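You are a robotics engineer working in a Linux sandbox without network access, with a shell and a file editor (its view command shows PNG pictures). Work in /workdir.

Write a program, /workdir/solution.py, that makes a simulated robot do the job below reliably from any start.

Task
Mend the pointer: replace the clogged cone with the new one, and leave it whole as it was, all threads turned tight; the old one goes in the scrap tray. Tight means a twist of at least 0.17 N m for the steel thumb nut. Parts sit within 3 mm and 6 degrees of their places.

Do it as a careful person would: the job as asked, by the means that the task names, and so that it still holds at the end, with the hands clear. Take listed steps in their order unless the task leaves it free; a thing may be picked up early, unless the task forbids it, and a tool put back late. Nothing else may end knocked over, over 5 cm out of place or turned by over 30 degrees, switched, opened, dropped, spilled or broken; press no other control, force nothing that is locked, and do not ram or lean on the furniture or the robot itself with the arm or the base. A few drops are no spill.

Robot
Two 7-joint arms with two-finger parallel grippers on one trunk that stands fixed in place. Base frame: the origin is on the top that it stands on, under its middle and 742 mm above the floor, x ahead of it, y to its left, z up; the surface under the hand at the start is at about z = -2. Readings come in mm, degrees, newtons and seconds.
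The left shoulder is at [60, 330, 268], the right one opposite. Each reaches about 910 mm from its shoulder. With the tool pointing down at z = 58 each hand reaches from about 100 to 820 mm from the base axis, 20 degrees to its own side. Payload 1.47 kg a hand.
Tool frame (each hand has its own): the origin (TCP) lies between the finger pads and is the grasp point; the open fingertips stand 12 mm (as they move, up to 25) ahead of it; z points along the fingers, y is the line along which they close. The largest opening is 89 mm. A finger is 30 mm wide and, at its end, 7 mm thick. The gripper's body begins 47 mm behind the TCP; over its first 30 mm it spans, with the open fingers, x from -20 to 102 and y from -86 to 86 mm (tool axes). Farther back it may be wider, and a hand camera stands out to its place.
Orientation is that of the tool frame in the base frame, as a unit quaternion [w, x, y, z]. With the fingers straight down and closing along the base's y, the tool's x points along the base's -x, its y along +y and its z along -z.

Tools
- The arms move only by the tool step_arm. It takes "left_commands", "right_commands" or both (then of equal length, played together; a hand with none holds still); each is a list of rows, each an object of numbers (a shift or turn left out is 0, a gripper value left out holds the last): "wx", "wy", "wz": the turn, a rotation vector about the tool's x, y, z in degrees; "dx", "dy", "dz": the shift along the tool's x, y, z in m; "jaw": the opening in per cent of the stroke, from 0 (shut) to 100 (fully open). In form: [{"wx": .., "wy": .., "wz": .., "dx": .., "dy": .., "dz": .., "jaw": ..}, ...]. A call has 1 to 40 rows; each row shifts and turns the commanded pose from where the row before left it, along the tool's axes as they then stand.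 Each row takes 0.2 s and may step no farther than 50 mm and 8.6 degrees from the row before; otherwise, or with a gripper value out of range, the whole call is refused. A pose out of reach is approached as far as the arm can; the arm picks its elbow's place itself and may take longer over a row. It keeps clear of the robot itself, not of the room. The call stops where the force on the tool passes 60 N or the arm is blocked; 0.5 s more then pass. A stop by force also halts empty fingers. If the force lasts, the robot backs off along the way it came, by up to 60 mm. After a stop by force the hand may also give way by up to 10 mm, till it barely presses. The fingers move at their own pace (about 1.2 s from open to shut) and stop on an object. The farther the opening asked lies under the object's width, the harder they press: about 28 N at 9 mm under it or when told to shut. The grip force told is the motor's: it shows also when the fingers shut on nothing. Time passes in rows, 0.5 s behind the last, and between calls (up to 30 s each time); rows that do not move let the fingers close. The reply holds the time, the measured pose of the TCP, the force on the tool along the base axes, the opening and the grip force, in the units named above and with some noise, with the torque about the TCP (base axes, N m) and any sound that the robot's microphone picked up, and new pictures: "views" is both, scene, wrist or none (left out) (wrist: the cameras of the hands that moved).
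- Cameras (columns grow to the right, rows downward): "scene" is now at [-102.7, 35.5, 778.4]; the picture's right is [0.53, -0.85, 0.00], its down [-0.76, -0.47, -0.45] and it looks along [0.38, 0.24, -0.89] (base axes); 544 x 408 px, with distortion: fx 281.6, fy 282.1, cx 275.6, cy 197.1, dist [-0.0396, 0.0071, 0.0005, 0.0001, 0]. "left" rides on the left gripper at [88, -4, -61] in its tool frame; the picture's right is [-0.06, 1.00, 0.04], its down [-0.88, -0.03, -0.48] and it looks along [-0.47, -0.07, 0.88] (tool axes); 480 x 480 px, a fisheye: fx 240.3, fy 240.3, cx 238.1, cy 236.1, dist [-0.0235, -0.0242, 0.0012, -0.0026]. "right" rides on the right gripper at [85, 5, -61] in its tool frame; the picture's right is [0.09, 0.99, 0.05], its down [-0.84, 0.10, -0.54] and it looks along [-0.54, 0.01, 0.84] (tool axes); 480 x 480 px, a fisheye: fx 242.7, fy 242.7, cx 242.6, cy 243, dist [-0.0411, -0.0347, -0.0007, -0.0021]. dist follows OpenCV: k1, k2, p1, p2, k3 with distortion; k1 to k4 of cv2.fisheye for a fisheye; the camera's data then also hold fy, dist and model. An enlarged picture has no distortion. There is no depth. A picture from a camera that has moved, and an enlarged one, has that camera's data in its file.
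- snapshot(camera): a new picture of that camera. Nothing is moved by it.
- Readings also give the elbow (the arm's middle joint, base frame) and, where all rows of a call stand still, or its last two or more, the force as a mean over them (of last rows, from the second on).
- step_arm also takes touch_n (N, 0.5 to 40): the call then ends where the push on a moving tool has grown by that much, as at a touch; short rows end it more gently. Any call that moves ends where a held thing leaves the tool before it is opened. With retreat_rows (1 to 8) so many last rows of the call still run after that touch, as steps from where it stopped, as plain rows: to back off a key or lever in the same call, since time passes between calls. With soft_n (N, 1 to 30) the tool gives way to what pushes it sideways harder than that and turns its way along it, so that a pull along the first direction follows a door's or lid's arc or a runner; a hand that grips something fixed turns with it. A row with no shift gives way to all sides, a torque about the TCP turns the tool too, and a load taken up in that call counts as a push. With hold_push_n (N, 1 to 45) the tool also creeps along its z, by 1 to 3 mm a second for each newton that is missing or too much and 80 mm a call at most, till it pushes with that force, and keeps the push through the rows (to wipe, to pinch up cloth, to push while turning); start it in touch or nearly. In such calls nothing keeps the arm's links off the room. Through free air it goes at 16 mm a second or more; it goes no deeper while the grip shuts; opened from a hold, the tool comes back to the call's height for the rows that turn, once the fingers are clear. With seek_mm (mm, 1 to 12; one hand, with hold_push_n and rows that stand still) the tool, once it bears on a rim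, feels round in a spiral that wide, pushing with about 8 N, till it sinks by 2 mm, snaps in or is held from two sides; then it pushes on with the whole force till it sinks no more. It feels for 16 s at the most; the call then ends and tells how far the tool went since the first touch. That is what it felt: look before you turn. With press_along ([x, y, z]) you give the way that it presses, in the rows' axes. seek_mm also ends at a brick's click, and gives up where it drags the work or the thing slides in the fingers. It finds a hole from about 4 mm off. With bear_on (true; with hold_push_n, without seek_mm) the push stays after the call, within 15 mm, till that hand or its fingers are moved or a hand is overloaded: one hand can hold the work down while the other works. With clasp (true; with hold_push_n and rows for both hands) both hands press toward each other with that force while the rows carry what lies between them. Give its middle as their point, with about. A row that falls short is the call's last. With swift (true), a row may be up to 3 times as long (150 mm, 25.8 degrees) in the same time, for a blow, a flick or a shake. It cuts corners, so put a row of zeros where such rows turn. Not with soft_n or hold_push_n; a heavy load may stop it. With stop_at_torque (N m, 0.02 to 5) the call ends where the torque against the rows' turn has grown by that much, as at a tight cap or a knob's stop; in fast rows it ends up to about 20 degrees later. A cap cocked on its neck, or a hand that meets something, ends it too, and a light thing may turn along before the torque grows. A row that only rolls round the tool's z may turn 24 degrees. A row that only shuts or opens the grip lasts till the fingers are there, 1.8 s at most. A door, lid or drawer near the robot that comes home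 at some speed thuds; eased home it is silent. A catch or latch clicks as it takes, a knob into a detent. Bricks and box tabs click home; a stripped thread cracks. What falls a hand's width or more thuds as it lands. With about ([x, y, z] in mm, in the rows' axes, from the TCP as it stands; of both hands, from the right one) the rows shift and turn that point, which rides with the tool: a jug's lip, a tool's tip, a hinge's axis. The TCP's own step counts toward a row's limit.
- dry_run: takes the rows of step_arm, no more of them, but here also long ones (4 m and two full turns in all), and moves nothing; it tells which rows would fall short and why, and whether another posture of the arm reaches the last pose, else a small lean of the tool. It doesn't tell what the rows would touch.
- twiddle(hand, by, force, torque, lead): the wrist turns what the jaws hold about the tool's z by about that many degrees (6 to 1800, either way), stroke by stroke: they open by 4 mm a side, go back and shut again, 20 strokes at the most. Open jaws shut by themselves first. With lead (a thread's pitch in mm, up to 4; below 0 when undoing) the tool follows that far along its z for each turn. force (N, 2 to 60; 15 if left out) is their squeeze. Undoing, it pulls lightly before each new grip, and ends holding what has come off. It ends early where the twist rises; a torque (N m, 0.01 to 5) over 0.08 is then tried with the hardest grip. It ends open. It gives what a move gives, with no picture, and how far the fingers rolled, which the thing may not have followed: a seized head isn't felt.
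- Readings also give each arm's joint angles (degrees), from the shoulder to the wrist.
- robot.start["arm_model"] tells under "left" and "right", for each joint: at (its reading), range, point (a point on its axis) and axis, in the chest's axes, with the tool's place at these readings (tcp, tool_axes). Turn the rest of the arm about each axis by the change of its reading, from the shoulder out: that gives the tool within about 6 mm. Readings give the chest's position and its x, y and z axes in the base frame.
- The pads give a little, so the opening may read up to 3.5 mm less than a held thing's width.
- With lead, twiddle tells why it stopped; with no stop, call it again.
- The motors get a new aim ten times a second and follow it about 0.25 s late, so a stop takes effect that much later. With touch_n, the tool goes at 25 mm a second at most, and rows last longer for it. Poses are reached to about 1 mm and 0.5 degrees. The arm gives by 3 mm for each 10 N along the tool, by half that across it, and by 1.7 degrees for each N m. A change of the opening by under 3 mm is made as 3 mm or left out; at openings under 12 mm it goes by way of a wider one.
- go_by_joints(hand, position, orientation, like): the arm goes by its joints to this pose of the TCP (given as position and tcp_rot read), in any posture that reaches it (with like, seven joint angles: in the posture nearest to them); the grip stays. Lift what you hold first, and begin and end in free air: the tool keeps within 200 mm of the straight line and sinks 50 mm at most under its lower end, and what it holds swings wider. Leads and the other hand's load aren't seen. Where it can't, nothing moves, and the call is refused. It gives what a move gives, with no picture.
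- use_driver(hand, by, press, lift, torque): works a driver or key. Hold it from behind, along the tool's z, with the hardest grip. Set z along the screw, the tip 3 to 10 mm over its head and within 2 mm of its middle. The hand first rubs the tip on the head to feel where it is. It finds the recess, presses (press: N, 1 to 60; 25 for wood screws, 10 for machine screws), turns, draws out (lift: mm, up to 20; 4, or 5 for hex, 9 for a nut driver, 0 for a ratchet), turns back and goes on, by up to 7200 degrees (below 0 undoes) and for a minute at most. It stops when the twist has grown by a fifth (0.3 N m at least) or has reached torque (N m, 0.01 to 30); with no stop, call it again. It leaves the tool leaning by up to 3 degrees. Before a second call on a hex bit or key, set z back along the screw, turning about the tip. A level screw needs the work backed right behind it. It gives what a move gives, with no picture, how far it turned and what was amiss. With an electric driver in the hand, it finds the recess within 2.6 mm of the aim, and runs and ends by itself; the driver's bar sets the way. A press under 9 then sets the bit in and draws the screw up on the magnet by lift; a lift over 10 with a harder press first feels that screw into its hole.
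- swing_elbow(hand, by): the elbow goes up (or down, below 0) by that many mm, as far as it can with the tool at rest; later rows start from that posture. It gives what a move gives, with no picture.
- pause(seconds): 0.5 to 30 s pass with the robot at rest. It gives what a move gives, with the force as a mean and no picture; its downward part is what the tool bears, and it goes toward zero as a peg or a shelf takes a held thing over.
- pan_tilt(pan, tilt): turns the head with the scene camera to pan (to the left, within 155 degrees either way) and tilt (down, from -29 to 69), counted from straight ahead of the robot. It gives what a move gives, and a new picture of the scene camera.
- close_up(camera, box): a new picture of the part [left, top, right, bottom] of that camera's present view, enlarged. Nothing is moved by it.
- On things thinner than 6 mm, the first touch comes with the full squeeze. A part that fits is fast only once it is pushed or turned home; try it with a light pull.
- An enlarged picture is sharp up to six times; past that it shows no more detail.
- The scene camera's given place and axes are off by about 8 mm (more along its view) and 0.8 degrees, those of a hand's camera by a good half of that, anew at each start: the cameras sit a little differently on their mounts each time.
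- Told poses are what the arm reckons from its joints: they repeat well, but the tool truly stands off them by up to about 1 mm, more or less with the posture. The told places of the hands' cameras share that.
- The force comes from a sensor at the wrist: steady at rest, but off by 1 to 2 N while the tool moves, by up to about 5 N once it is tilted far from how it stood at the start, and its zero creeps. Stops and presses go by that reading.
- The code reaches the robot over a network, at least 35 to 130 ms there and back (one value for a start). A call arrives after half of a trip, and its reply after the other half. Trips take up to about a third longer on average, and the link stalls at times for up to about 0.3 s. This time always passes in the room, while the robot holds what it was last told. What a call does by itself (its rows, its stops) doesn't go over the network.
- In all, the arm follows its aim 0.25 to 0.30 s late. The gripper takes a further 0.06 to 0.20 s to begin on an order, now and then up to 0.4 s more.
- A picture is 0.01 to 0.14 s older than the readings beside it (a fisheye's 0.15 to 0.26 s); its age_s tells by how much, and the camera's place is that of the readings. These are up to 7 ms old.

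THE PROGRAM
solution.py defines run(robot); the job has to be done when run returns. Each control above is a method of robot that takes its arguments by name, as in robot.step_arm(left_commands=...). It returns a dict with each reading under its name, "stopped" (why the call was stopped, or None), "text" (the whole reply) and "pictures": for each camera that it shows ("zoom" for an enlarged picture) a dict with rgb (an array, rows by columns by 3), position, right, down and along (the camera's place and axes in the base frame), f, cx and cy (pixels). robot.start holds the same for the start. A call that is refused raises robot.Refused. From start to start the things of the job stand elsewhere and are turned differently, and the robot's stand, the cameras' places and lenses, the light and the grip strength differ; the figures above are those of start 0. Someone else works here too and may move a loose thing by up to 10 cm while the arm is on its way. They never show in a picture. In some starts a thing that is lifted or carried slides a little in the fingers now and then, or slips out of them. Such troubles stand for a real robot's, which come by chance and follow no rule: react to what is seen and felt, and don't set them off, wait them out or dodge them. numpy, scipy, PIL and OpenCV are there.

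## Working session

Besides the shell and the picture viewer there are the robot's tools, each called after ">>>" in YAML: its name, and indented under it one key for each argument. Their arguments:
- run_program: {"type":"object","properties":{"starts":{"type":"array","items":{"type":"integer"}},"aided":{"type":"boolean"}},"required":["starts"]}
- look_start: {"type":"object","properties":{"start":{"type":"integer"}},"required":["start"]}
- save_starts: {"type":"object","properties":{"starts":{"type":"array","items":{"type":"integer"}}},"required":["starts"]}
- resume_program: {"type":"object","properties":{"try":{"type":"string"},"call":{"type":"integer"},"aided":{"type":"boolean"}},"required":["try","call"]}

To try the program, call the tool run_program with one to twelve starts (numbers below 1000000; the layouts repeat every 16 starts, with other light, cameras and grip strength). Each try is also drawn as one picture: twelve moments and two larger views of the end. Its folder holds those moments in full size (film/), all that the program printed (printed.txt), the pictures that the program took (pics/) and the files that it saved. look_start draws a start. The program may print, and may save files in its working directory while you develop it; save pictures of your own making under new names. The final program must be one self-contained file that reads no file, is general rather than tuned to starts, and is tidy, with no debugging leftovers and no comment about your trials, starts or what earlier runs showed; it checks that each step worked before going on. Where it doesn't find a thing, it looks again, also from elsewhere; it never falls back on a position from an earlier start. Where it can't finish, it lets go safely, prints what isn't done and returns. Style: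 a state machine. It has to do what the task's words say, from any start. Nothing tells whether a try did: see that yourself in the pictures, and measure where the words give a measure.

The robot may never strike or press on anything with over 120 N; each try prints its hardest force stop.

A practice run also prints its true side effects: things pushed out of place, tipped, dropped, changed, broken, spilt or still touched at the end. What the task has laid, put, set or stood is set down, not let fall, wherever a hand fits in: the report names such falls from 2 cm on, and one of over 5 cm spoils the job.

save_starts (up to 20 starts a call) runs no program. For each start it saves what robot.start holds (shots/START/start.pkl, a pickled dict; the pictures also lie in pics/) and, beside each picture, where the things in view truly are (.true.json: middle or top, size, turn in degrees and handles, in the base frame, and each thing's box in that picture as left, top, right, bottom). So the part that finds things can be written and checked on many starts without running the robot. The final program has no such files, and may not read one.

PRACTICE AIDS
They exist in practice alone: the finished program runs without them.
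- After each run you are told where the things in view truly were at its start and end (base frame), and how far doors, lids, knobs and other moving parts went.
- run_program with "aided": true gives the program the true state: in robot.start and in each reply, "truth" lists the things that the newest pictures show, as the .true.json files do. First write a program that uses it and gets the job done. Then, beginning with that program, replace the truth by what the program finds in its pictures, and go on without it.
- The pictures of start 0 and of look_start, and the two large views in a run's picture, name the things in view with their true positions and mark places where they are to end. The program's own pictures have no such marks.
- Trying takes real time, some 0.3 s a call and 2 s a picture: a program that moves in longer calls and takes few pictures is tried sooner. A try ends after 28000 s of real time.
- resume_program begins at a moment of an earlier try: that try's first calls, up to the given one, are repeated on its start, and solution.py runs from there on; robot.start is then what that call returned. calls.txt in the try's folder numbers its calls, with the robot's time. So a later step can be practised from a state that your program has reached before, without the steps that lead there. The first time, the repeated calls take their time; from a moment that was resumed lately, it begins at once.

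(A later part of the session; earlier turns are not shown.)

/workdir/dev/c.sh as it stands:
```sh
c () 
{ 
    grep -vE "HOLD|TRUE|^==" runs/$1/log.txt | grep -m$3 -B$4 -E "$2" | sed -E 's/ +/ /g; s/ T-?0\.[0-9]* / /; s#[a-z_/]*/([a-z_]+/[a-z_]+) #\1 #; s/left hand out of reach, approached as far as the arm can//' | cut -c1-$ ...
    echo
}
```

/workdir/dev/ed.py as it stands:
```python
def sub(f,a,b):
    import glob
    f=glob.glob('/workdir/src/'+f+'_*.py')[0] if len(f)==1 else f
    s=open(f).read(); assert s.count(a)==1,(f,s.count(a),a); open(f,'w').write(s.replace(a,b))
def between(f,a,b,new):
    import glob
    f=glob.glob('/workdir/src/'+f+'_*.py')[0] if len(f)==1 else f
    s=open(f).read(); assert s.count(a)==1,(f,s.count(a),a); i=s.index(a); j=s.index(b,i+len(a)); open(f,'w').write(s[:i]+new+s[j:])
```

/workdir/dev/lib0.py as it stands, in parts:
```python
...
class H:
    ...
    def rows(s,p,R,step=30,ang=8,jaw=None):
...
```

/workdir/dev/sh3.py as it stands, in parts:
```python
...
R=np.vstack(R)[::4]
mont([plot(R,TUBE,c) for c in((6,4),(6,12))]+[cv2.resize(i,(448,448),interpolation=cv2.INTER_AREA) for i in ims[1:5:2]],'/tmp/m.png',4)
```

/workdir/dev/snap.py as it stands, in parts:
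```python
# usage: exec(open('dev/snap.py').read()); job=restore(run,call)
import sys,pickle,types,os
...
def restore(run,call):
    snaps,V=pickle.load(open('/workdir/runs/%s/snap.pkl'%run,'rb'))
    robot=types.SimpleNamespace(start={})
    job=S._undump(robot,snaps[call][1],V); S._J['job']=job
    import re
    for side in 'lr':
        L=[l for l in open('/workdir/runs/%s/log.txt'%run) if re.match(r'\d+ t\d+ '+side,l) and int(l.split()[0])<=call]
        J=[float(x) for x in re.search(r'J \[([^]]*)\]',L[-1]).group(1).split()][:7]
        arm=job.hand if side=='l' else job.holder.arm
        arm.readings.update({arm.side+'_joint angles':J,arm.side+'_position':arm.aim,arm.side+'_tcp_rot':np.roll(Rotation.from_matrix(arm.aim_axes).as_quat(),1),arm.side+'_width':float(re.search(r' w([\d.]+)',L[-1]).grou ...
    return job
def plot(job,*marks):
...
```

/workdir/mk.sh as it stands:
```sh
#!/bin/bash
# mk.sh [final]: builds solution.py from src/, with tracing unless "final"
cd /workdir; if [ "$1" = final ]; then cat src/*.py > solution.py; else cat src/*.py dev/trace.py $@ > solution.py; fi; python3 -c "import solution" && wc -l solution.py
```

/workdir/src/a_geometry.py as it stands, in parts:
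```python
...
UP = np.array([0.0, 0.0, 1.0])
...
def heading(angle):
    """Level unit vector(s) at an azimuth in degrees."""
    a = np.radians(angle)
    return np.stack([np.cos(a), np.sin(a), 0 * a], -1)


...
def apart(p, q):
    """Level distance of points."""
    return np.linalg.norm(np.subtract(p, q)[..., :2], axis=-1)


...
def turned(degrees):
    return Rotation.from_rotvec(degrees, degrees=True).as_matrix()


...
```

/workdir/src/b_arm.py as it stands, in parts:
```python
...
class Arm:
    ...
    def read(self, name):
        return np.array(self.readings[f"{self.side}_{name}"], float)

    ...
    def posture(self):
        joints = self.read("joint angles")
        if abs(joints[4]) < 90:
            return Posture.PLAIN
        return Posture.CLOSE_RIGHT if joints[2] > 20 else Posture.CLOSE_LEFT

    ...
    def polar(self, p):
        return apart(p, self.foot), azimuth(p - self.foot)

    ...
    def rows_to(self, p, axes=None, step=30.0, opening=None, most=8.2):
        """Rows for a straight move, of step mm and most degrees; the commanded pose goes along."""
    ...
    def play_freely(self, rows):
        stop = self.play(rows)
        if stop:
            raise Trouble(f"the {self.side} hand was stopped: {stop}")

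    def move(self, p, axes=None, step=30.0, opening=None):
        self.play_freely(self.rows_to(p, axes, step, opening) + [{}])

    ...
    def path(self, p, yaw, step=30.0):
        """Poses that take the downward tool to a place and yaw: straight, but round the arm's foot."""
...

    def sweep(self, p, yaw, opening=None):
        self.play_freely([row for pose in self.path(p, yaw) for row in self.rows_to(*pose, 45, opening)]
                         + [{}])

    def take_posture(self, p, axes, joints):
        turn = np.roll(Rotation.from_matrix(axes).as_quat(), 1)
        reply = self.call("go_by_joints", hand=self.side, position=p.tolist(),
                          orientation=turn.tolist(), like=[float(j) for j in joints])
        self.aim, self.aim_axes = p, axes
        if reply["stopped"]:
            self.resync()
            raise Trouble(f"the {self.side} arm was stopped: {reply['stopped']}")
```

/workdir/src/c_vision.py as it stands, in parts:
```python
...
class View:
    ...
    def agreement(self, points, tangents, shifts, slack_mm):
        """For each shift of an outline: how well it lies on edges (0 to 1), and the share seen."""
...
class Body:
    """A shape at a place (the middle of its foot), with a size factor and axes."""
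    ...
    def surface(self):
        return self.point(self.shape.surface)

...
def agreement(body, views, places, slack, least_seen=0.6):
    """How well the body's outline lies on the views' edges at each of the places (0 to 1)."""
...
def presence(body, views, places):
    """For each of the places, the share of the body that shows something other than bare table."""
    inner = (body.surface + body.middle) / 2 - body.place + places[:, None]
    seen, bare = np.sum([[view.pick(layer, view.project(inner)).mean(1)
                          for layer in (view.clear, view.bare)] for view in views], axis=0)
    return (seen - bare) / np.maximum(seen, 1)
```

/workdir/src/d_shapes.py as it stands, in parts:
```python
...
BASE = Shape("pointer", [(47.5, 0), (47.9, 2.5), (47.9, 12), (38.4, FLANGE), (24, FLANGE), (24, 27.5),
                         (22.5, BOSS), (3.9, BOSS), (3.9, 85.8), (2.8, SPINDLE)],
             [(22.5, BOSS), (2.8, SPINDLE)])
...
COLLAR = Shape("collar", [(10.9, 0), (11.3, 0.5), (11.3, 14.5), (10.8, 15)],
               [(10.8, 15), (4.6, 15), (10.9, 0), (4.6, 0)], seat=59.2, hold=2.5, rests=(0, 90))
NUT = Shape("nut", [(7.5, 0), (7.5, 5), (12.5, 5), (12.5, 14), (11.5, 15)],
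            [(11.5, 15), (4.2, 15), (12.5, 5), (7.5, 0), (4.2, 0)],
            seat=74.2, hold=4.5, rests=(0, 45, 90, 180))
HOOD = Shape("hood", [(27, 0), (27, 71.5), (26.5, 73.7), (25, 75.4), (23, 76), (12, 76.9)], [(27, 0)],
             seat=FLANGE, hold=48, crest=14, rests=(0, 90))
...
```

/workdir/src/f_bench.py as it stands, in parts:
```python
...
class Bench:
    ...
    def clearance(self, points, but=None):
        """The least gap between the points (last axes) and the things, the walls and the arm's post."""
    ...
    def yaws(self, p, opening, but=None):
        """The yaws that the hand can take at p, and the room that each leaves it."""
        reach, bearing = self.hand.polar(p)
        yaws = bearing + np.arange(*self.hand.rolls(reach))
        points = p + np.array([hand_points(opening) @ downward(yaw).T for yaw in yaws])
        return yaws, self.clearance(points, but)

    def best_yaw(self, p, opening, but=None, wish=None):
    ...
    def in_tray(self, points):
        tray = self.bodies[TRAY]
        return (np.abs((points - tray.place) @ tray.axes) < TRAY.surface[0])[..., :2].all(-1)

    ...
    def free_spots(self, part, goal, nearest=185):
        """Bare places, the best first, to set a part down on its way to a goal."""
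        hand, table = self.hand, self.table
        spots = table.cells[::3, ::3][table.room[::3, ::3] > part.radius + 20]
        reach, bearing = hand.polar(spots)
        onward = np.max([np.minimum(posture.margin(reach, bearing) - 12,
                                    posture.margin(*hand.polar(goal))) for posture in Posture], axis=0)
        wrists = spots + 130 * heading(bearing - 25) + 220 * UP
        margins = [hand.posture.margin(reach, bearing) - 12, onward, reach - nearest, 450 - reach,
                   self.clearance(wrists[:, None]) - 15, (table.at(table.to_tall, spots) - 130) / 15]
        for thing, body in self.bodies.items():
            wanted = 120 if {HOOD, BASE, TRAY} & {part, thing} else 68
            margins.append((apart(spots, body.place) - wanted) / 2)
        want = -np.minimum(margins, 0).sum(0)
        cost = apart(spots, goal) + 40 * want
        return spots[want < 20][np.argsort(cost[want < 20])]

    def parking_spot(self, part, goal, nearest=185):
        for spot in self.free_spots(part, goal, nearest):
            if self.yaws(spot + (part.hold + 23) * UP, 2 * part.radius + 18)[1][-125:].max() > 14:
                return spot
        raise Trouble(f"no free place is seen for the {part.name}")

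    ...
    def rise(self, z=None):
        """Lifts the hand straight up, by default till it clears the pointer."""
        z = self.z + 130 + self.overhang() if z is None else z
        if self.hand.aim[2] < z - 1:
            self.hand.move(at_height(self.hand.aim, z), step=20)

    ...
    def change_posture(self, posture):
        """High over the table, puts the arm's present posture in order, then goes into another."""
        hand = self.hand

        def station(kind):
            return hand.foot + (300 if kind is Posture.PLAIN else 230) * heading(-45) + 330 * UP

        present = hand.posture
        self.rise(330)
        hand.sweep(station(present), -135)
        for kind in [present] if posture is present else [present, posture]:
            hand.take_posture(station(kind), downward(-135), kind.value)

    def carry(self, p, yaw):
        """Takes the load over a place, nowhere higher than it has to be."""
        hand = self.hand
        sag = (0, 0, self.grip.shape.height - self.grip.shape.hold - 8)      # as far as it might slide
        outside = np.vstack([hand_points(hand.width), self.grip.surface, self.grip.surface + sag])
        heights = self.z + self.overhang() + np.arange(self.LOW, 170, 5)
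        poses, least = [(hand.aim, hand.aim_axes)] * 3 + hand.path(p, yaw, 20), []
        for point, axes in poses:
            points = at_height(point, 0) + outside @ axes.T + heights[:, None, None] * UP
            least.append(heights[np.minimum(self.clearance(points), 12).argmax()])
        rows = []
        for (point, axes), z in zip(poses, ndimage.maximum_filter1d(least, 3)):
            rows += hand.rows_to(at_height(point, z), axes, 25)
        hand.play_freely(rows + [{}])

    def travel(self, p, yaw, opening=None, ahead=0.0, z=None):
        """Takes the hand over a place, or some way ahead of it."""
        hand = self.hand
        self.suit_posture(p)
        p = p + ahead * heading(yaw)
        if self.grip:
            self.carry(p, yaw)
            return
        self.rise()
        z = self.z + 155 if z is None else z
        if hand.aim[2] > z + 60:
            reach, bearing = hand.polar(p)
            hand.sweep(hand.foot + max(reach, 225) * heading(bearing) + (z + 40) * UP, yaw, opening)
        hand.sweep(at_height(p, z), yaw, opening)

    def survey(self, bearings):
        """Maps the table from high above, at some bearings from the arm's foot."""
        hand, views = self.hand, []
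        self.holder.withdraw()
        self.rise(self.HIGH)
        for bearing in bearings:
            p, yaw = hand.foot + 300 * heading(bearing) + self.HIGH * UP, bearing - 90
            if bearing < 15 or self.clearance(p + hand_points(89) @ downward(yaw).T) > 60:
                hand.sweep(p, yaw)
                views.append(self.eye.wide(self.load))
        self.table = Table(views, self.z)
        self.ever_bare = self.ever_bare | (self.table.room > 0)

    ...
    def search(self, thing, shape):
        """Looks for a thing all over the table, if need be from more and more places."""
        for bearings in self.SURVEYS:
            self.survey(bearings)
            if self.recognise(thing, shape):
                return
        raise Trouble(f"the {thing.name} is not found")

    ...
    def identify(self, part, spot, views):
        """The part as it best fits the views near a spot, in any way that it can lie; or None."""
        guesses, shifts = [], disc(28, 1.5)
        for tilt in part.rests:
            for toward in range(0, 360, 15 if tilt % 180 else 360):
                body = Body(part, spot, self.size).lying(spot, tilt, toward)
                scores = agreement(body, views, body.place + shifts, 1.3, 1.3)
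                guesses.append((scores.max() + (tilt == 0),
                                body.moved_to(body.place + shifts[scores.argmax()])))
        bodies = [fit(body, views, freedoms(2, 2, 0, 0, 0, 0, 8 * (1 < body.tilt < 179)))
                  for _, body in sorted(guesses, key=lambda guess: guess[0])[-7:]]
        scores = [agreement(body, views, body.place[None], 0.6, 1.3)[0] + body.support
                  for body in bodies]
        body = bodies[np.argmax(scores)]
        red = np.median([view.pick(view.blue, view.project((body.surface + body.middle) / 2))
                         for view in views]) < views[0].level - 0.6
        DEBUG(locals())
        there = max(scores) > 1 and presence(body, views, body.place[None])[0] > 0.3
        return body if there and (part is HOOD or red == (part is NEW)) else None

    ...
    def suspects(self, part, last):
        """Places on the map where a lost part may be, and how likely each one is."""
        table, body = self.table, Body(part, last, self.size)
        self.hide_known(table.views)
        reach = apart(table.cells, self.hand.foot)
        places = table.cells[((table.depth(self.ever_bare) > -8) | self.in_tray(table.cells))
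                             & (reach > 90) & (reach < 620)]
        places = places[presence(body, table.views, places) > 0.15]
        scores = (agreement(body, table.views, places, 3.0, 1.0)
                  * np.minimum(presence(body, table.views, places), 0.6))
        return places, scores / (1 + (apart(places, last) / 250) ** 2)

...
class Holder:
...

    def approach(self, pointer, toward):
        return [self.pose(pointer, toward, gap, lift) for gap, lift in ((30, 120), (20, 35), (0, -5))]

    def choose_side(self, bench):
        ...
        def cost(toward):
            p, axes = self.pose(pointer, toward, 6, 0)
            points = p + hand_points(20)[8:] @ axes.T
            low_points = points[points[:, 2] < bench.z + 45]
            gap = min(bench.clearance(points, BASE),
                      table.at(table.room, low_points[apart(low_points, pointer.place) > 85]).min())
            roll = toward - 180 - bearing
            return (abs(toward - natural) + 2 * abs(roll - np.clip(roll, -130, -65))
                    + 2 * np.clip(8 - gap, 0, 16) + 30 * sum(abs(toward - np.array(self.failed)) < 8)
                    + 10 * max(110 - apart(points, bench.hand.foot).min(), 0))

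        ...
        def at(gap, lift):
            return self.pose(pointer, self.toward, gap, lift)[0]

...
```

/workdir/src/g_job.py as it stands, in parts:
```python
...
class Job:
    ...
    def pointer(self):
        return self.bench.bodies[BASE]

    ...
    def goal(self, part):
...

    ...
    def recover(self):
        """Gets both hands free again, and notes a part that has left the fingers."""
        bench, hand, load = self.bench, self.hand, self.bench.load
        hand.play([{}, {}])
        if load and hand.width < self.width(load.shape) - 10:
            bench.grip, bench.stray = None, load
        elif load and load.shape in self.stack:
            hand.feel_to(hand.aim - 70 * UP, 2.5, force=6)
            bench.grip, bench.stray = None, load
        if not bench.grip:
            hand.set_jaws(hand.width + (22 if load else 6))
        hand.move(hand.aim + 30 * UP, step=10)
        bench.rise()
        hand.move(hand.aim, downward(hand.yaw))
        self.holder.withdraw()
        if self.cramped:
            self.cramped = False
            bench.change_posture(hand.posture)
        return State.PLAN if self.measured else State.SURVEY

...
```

```bash
cd /workdir && . dev/c.sh; c 043_start31 "TROUBLE the left" 1 3 260; dev/l 043_start31 "TROUBLE the left" 14 120 "TRUE|^=="; grep -E "survey/sweep|take_posture" runs/043_start31/log.txt | awk 'NR<12||NR%14==0' | sed -E 's/ +/ /g; s#[a-z_/]*/([a-z_]+/[a-z_]+) #\1 #; s/ F .*//' | head -30
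```

```text
148 t328 l shut_on/set_jaws [237.1 134.9 22. ] y-106.7 F [ 0.3 -0.3 0.6] w24.8 J [ 53 -11 -5 173 38 14 84 338] 
149 t330 l pick_up/move [237.1 134.8 46.7] y-106.7 F [ 0.3 -0.5 0.1] w24.8 J [ 48 -19 -3 174 25 22 94 369] 
150 t332 l pick_up/move [237.5 134.8 56.8] y-106.7 F [-0.1 0.2 0.3] w13.2 J [ 38 -20 12 169 7 30 115 354] stopped in row 3 (left hand): the held thing left the tool; the commanded pose is now the measured one
!! TROUBLE the left hand was stopped: stopped in row 3 (left hand): the held thing left the tool; the commanded pose is now the measured one

!! TROUBLE the left hand was stopped: stopped in row 3 (left hand): the held thing left the tool; the commanded pose is 
151 t333 l recover [237.5 134.6 56.8] y-106.7 F [0.1 0.1 0.3] T-0.01 w13.2 
152 t334 l recover/set_jaws [237.5 134.6 56.8] y-106.7 F [0. 0.1 0.3] T-0.01 w35.2 
153 t336 l recover/move [236.7 135.1 87.4] y-106.7 F [-0.3 -0.2 0.4] T-0.01 w35.2 
154 t337 l rise/move [237.2 135.1 148.4] y-106.7 F [ 0. -0.3 0.5] T-0.01 w35.2 
155 t338 l recover/move [237.2 135.1 148.2] y-106.8 F [ 0. -0.2 0.4] T-0.01 w35.2 
156 t341 l rise/move [236.9 134.8 331. ] y-106.8 F [-0.2 0. 0.3] T-0.01 w35.2 
157 t343 l change_posture/sweep [272.1 117.8 330.3] y-135.2 F [0.1 0.1 0.5] T-0.01 w35.2 
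158 t344 l change_posture/take_posture [272. 117.9 330.2] y-135.1 F [0.1 0. 0.4] T-0.01 w35.2 
159 t349 l change_posture/take_posture [222.3 167.6 329.8] y-135.2 F [-0.2 0. 0.4] T-0.01 w35.2 
160 t351 l travel/sweep [210.8 156.3 187.5] y-118.9 F [-0.1 -0.1 0.5] T0.00 w70.4 
161 t352 l travel/sweep [210.9 156.9 148.1] y-118.9 F [0. 0. 0.3] T0.00 w70.4 
163 t356 l travel/sweep [210.8 156.6 148.3] y-199.2 F [-0.1 -0.1 0.4] T-0.01 w70.4 
 examine nut [235.68 127.54 25.57] NO score 1.37 sup 0.60 pres 0.10 red 0 tilt 0 alt 0.89/45
3 t4 r prepare/take_posture [ 290.1 -137.5 354.6] y-20.2
4 t9 r rest/take_posture [ 320.4 -112.1 335. ] y-50.1
6 t12 r rest/take_posture [ 394.7 -271. 334.6] y-80.0
7 t14 l survey/take_posture [359. 303.9 344.9] y-95.1
8 t16 l survey/sweep [353.2 392.4 335.2] y-78.1
10 t18 l survey/sweep [337.6 217.5 335.5] y-112.2
12 t20 l survey/sweep [227.7 81. 335.2] y-146.3
37 t56 r apply/take_posture [276. 191.2 209.4] y-22.5
62 t90 r rest/take_posture [ 394.6 -271.4 334.1] y-80.4
73 t110 r apply/take_posture [276. 192.8 209.7] y-22.7
103 t247 r rest/take_posture [ 394.7 -271.1 335.2] y-79.8
142 t311 l change_posture/take_posture [222.2 167.3 329.6] y-135.1
214 t441 l survey/sweep [214.3 73. 335.6] y-149.5
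292 t574 l survey/sweep [213.3 73.6 335.7] y-149.9
370 t704 l survey/sweep [213.5 73.6 337.2] y-150.2
448 t833 l survey/sweep [213.3 73.9 337.9] y-150.6
526 t962 l survey/sweep [213.9 74.2 338.6] y-151.2
604 t1092 l survey/sweep [214.7 73.6 338.5] y-151.6
```

```bash
cd /workdir && . dev/c.sh; c 043_start20 "TROUBLE the left hand cannot" 3 2 230;  c 043_start20 "TROUBLE the fingers shut" 1 5 130; grep -B1 -A1 "TRUE steel" runs/043_start20/log.txt | awk '/^15[0-9] /{print $1} /TRUE steel/' | sed -E 's/ +/ /g' | awk '/^15/{f=1} f' | head -12 | cut -c1-70;  dev/l 043_start20 "== pick_up 135" 30 130 "TRUE [^s]|TRUE scr|posture" | tail -n +3 | head -16
```

```text
388 t726 l set_down/move [ 52.3 -119.5 84.8] y-179.3 F [-1.3 -0.2 0.2] w34.0 J [ 66 58 63 109 -84 121 161 72] 
389 t729 l set_down/feel_to [ 52.5 -119.9 34.1] y-179.2 F [-1.2 -0.2 0.1] w34.0 J [ 69 63 58 107 -86 118 164 58] : row 12 (row 12: the arm would meet the robot's body; short by 5.0 mm and 0.0 degrees)
!! TROUBLE the left hand cannot reach its aim
--
393 t736 l recover/move [ 51.9 -119.4 159.5] y-179.5 F [-0.5 0.1 -0.8] w34.0 J [ 13 70 102 121 -66 89 138 216] 
394 t737 l rise/move [ 52.7 -119.9 238.7] y-179.4 F [-0.2 0. -1.1] w34.0 J [ 14 66 110 114 -59 97 136 216] : row 5 (row 5: the arm would meet the other arm; short by 15.0 mm and 0.0 degrees)
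!! TROUBLE the left hand cannot reach its aim
395 t738 l recover [ 52.6 -119.7 238.4] y-179.5 F [-0.4 0.2 -1.1] w34.0 J [ 14 66 110 114 -59 97 136 216] 
396 t739 l recover/move [ 52.6 -119.8 238.4] y-179.5 F [-0.1 0.2 -1.1] w34.0 J [ 14 66 110 114 -59 97 136 216] : row 1 (row 1: the arm would meet the other arm; short by 10.0 mm and 0.0 degrees)
!! TROUBLE the left hand cannot reach its aim

155 t317 l travel/sweep [156.8 53.2 149.9] y-19.5 F [ 0. 0.2 -0.1] w38.1 J [ 105 -35 -34 157 -23 55 -109 451] 
156 t318 l pick_up/move [156.3 53.6 93.8] y-19.2 F [-0.3 0.1 0. ] w38.1 J [ 99 -27 -27 166 -37 37 -95 419] 
 157 fit look_at nut [164.11 50.86 9.44] d [ 0. -0.05 0. ] size 0.965 tilt 180.0 sup 0.70 agree 0.79
158 t322 l pick_up/feel_to [156.3 53.6 23.9] y-19.6 F [-0.1 0.2 -0.2] w38.1 J [ 94 -7 -27 167 -49 16 -85 318] 
159 t324 l shut_on/set_jaws [156.4 53.6 23.9] y-19.6 F [-0.3 0.2 0.1] w11.9 J [ 94 -7 -27 167 -49 16 -85 318] 
!! TROUBLE the fingers shut to 11.9 mm, which is not the nut

158
 TRUE steel thumb nut [211.0, 139.0, 2.0] 168.0 180 [-6.0, 9.0]
159
 TRUE steel thumb nut [211.0, 139.0, 26.0] 168.0 180 [18.0, 33.0]
 TRUE steel thumb nut [214.0, 135.0, 35.0] 169.0 168 [24.0, 46.0]
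 TRUE steel thumb nut [302.0, 29.0, 44.0] -116.0 168 [33.0, 55.0]
 TRUE steel thumb nut [302.0, 28.0, 61.0] -116.0 168 [50.0, 72.0]
 TRUE steel thumb nut [297.0, 26.0, 63.0] -116.0 180 [55.0, 70.0]
 TRUE steel thumb nut [305.0, 30.0, 62.0] -116.0 180 [55.0, 70.0]
 TRUE steel thumb nut [304.0, 30.0, 8.0] -116.0 180 [0.0, 15.0]
 TRUE steel thumb nut [304.0, 30.0, 2.0] -116.0 180 [-6.0, 9.0]
 TRUE steel thumb nut [304.0, 31.0, 2.0] -115.0 180 [-6.0, 9.0]
140 t289 l travel/sweep [186.7 78.8 190.3] y-123.1 F [-0.2 0.1 0.1] T-0.01 w38.1 
141 t290 l travel/sweep [186.9 78.8 149.3] y-123.1 F [ 0. 0.2 -0.1] T0.00 w38.1 
142 t292 l pick_up/move [187.2 78.5 93.5] y-123.2 F [ 0. 0.3 -0.3] T0.00 w38.1 
143 t296 l pick_up/feel_to [187.5 78.4 24.4] y-123.2 F [-0.1 0.3 -0.5] T0.00 w38.1 
144 t297 l shut_on/set_jaws [187.4 78.4 24.5] y-123.2 F [-0.4 0.3 -0.2] T0.00 w23.2 
 TRUE steel thumb nut [183.0, 73.0, 6.0] 147.0 90 [-9.0, 21.0]
145 t299 l pick_up/move [187.1 79. 49.2] y-123.2 F [ 0. 0.1 -0.5] T-0.01 w11.9 stopped in row 5 (left hand): the held thing left t
!! TROUBLE the left hand was stopped: stopped in row 5 (left hand): the held thing left the tool; the commanded pose is now the me
== recover 145
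146 t300 l recover [187.1 78.9 49.1] y-123.2 F [ 0.3 0.1 -0.7] T-0.02 w11.9 
147 t301 l recover/set_jaws [187.1 79. 49.1] y-123.2 F [ 0.2 0.2 -0.6] T-0.02 w34.0 
148 t303 l recover/move [186.9 79.1 79.1] y-123.2 F [-0.3 0.2 -0.3] T0.00 w34.0 
149 t304 l rise/move [187. 78.7 149.9] y-123.1 F [-0.4 0.1 -0.5] T0.00 w34.0 
150 t305 l recover/move [187.4 78.3 149.5] y-123.3 F [-0.1 0. 0.1] T-0.01 w34.0 
== plan 150
== find 150
```

```bash
cd /workdir && cat > /tmp/e.py <<'E'
exec(open('dev/ed.py').read())
between('b','    def sweep(self','    def take_posture','''    def glide(self, rows):
        """Runs rows through free air; then trims the commanded pose, which drifts over many rows."""
        self.play_freely(rows + [{}])
        turn = Rotation.from_matrix(self.aim_axes.T @ self.axes).as_rotvec(degrees=True)
        self.aim = self.aim + 0.35 * (self.position - self.aim)
        self.aim_axes = self.aim_axes @ turned(0.35 * turn)

    def sweep(self, p, yaw, opening=None):
        self.glide([row for pose in self.path(p, yaw) for row in self.rows_to(*pose, 45, opening)])

''')
sub('f','        hand.play_freely(rows + [{}])\n','        hand.glide(rows)\n')
sub('f','        self.rise(330)\n','        self.rise()\n')
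sub('f','        self.rise(self.HIGH)\n','        self.rise()\n')
sub('g','        hand.move(hand.aim + 30 * UP, step=10)\n','')
sub('f','''        there = max(scores) > 1 and presence(body, views, body.place[None])[0] > 0.3
''','''        there = max(scores) + 0.3 * presence(body, views, body.place[None])[0] > 1.15
''')
sub('f','''        places = places[presence(body, table.views, places) > 0.15]
        scores = (agreement(body, table.views, places, 3.0, 1.0)
                  * np.minimum(presence(body, table.views, places), 0.6))
''','''        scores = (agreement(body, table.views, places, 3.0, 1.0)
                  * np.clip(presence(body, table.views, places), 0.25, 0.6))
''')
sub('c','''(body.surface + body.middle) / 2 - body.place + places[:, None]''','''(body.surface[::5] + body.middle) / 2 - body.place + places[:, None]''')
sub('f','''(table.at(table.to_tall, spots) - 130) / 15]
''','''(table.at(table.to_tall, spots) - 130) / 15,
                   apart(spots, 0) - 190]
        if part is HOOD:
            margins.append((apart(spots, self.holder.lair(self.bodies[BASE])) - 160) / 2)
''')
sub('f','''    def approach(self''','''    def lair(self, pointer):
        """The middle of the room that the hand takes up beside the pointer."""
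        toward = self.arm.polar(pointer.place)[1]
        return pointer.place - 110 * heading(toward) + 30 * heading(toward + 90)

    def approach(self''')
sub('f','''            gap = min(bench.clearance(points, BASE),''','''            gap = min(bench.clearance(np.vstack([points, (points + points.mean(0)) / 2]), BASE),''')
E
python3 /tmp/e.py; cat > /tmp/t.py <<'E'
exec(open('dev/snap.py').read())
import glob,re
ims=[]
for r in ['040_start%d'%k for k in (0,1,2,4,6,9,10,13,14,15)]+['038_start%d'%k for k in (3,11,12,21)]+['037_start7']:
    n=int(re.search(r'== park (\d+)',open('runs/%s/log.txt'%r).read()).group(1))
    job=restore(r,n); b=job.bench; o=[]
    for part in (HOOD,NUT,COLLAR):
        try: s=b.parking_spot(part,job.goal(part))
        except Trouble as t: o.append(str(t)); continue
        b.bodies[part]=Body(part,s); o.append('%d/%d t%d'%(*job.hand.polar(s),b.table.at(b.table.to_tall,s)))
    print(r[9:],job.hand.posture.name[-5:],*o,sep='  ')
    im=plot(job)[150:560,100:700].copy(); cv2.putText(im,r[9:],(5,35),0,1.3,(0,255,255),2); ims.append(cv2.resize(im,None,fx=.53,fy=.53,interpolation=cv2.INTER_AREA))
cv2.imwrite('/tmp/m.png',np.vstack([np.hstack(ims[i:i+5]) for i in (0,5,10)]))
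E
python3 /tmp/t.py
```

```text
0  RIGHT  241/18 t152  397/-39 t132  301/40 t152
1  _LEFT  183/64 t109  185/-53 t234  266/30 t70
2  PLAIN  263/9 t235  262/-34 t243  410/0 t118
4  PLAIN  391/35 t129  269/41 t187  324/51 t118
6  PLAIN  417/43 t94  259/39 t183  269/-41 t200
9  PLAIN  333/29 t80  258/-48 t206  375/-42 t174
10  _LEFT  307/32 t100  290/-2 t88  198/-56 t266
13  _LEFT  308/19 t135  247/41 t158  190/-60 t220
14  PLAIN  394/22 t137  266/-12 t200  261/20 t221
15  PLAIN  304/36 t130  258/-48 t225  324/-51 t236
3  PLAIN  259/27 t174  395/-71 t206  386/25 t128
11  _LEFT  194/44 t131  187/-9 t70  322/40 t49
12  PLAIN  332/46 t130  300/-29 t129  258/-44 t205
21  _LEFT  249/51 t79  191/-70 t248  no free place is seen for the collar
7  PLAIN  360/-27 t90  432/-60 t180  311/-66 t270
```

View /tmp/m.png

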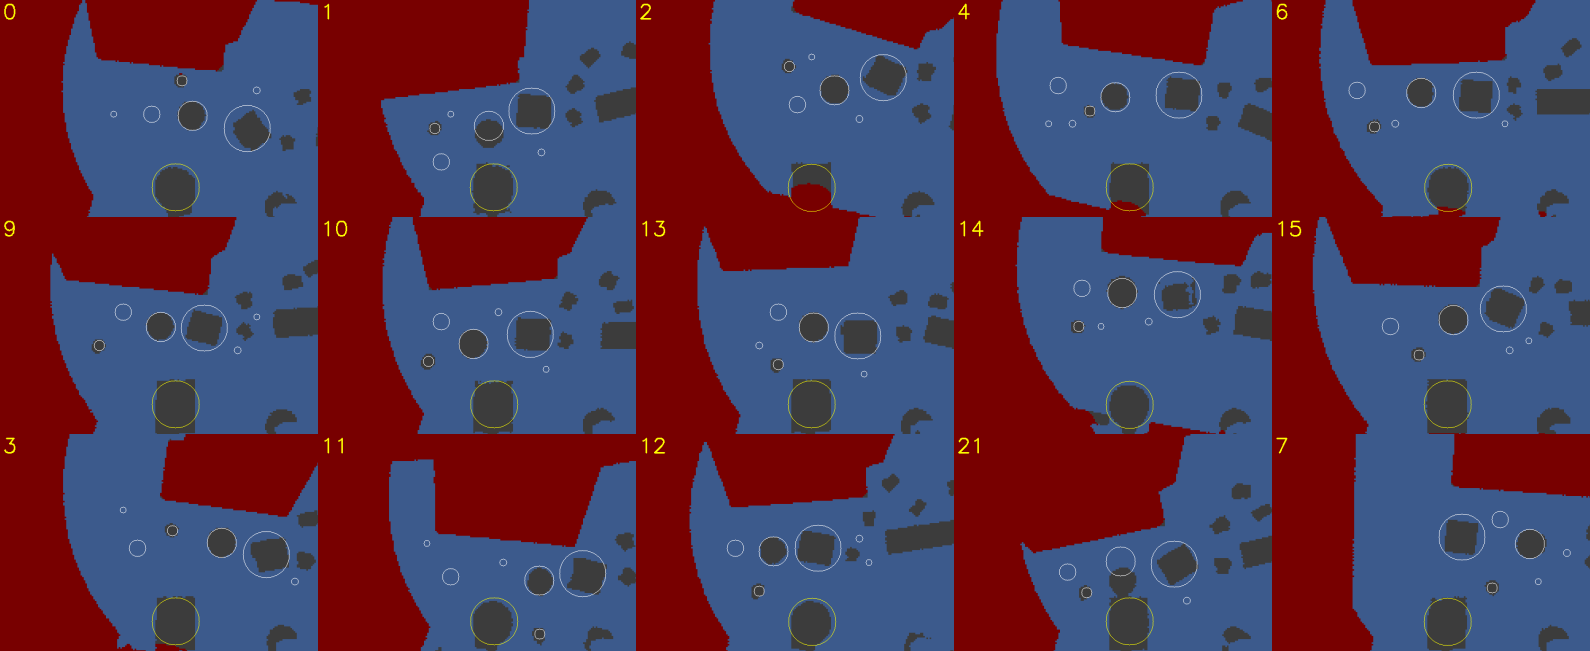

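```bash
cd /workdir && cat > /tmp/e.py <<'E'
exec(open('dev/ed.py').read())
sub('f','''(table.at(table.to_tall, spots) - 130) / 15,
                   apart(spots, 0) - 190]''','''apart(spots, 0) - 190]''')
sub('f','''        cost = apart(spots, goal) + 40 * want
        return spots[want < 20][np.argsort(cost[want < 20])]''','''        cost = (apart(spots, goal) + 40 * want - 2 * np.minimum(table.at(table.to_tall, spots), 130)
                - 8 * np.minimum(table.at(table.room, spots), part.radius + 40))
        return spots[want < 45][np.argsort(cost[want < 45])]''')
sub('f','''        return yaws, self.clearance(points, but)
''','''        gaps = self.clearance(points, but)
        if p[2] < self.z + 45 and not self.in_tray(p):
            gaps = np.minimum(gaps, self.table.at(self.table.room, points[:, :8]).min(1) + 14)
        return yaws, gaps
''')
E
python3 /tmp/e.py; python3 /tmp/t.py | tr '\n' '|' | sed 's/ t[0-9]*//g; s/  / /g'; ./mk.sh
```

```text
0 RIGHT 241/18 397/-39 333/-29|1 _LEFT 183/64 185/-53 266/30|2 PLAIN 263/9 262/-34 410/0|4 PLAIN 391/35 258/44 324/51|6 PLAIN 407/41 271/37 260/-53|9 PLAIN 333/29 265/-58 396/46|10 _LEFT 307/32 290/-2 198/-56|13 _LEFT 308/19 247/41 190/-60|14 PLAIN 394/22 266/-12 261/20|15 PLAIN 294/20 258/-48 268/46|3 PLAIN 259/27 448/-75 386/25|11 _LEFT 187/-9 194/44 205/25|12 PLAIN 332/46 258/-48 306/-26|21 _LEFT 249/51 191/-70 346/-28|7 PLAIN 360/-27 432/-60 311/-66|1848 solution.py
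```

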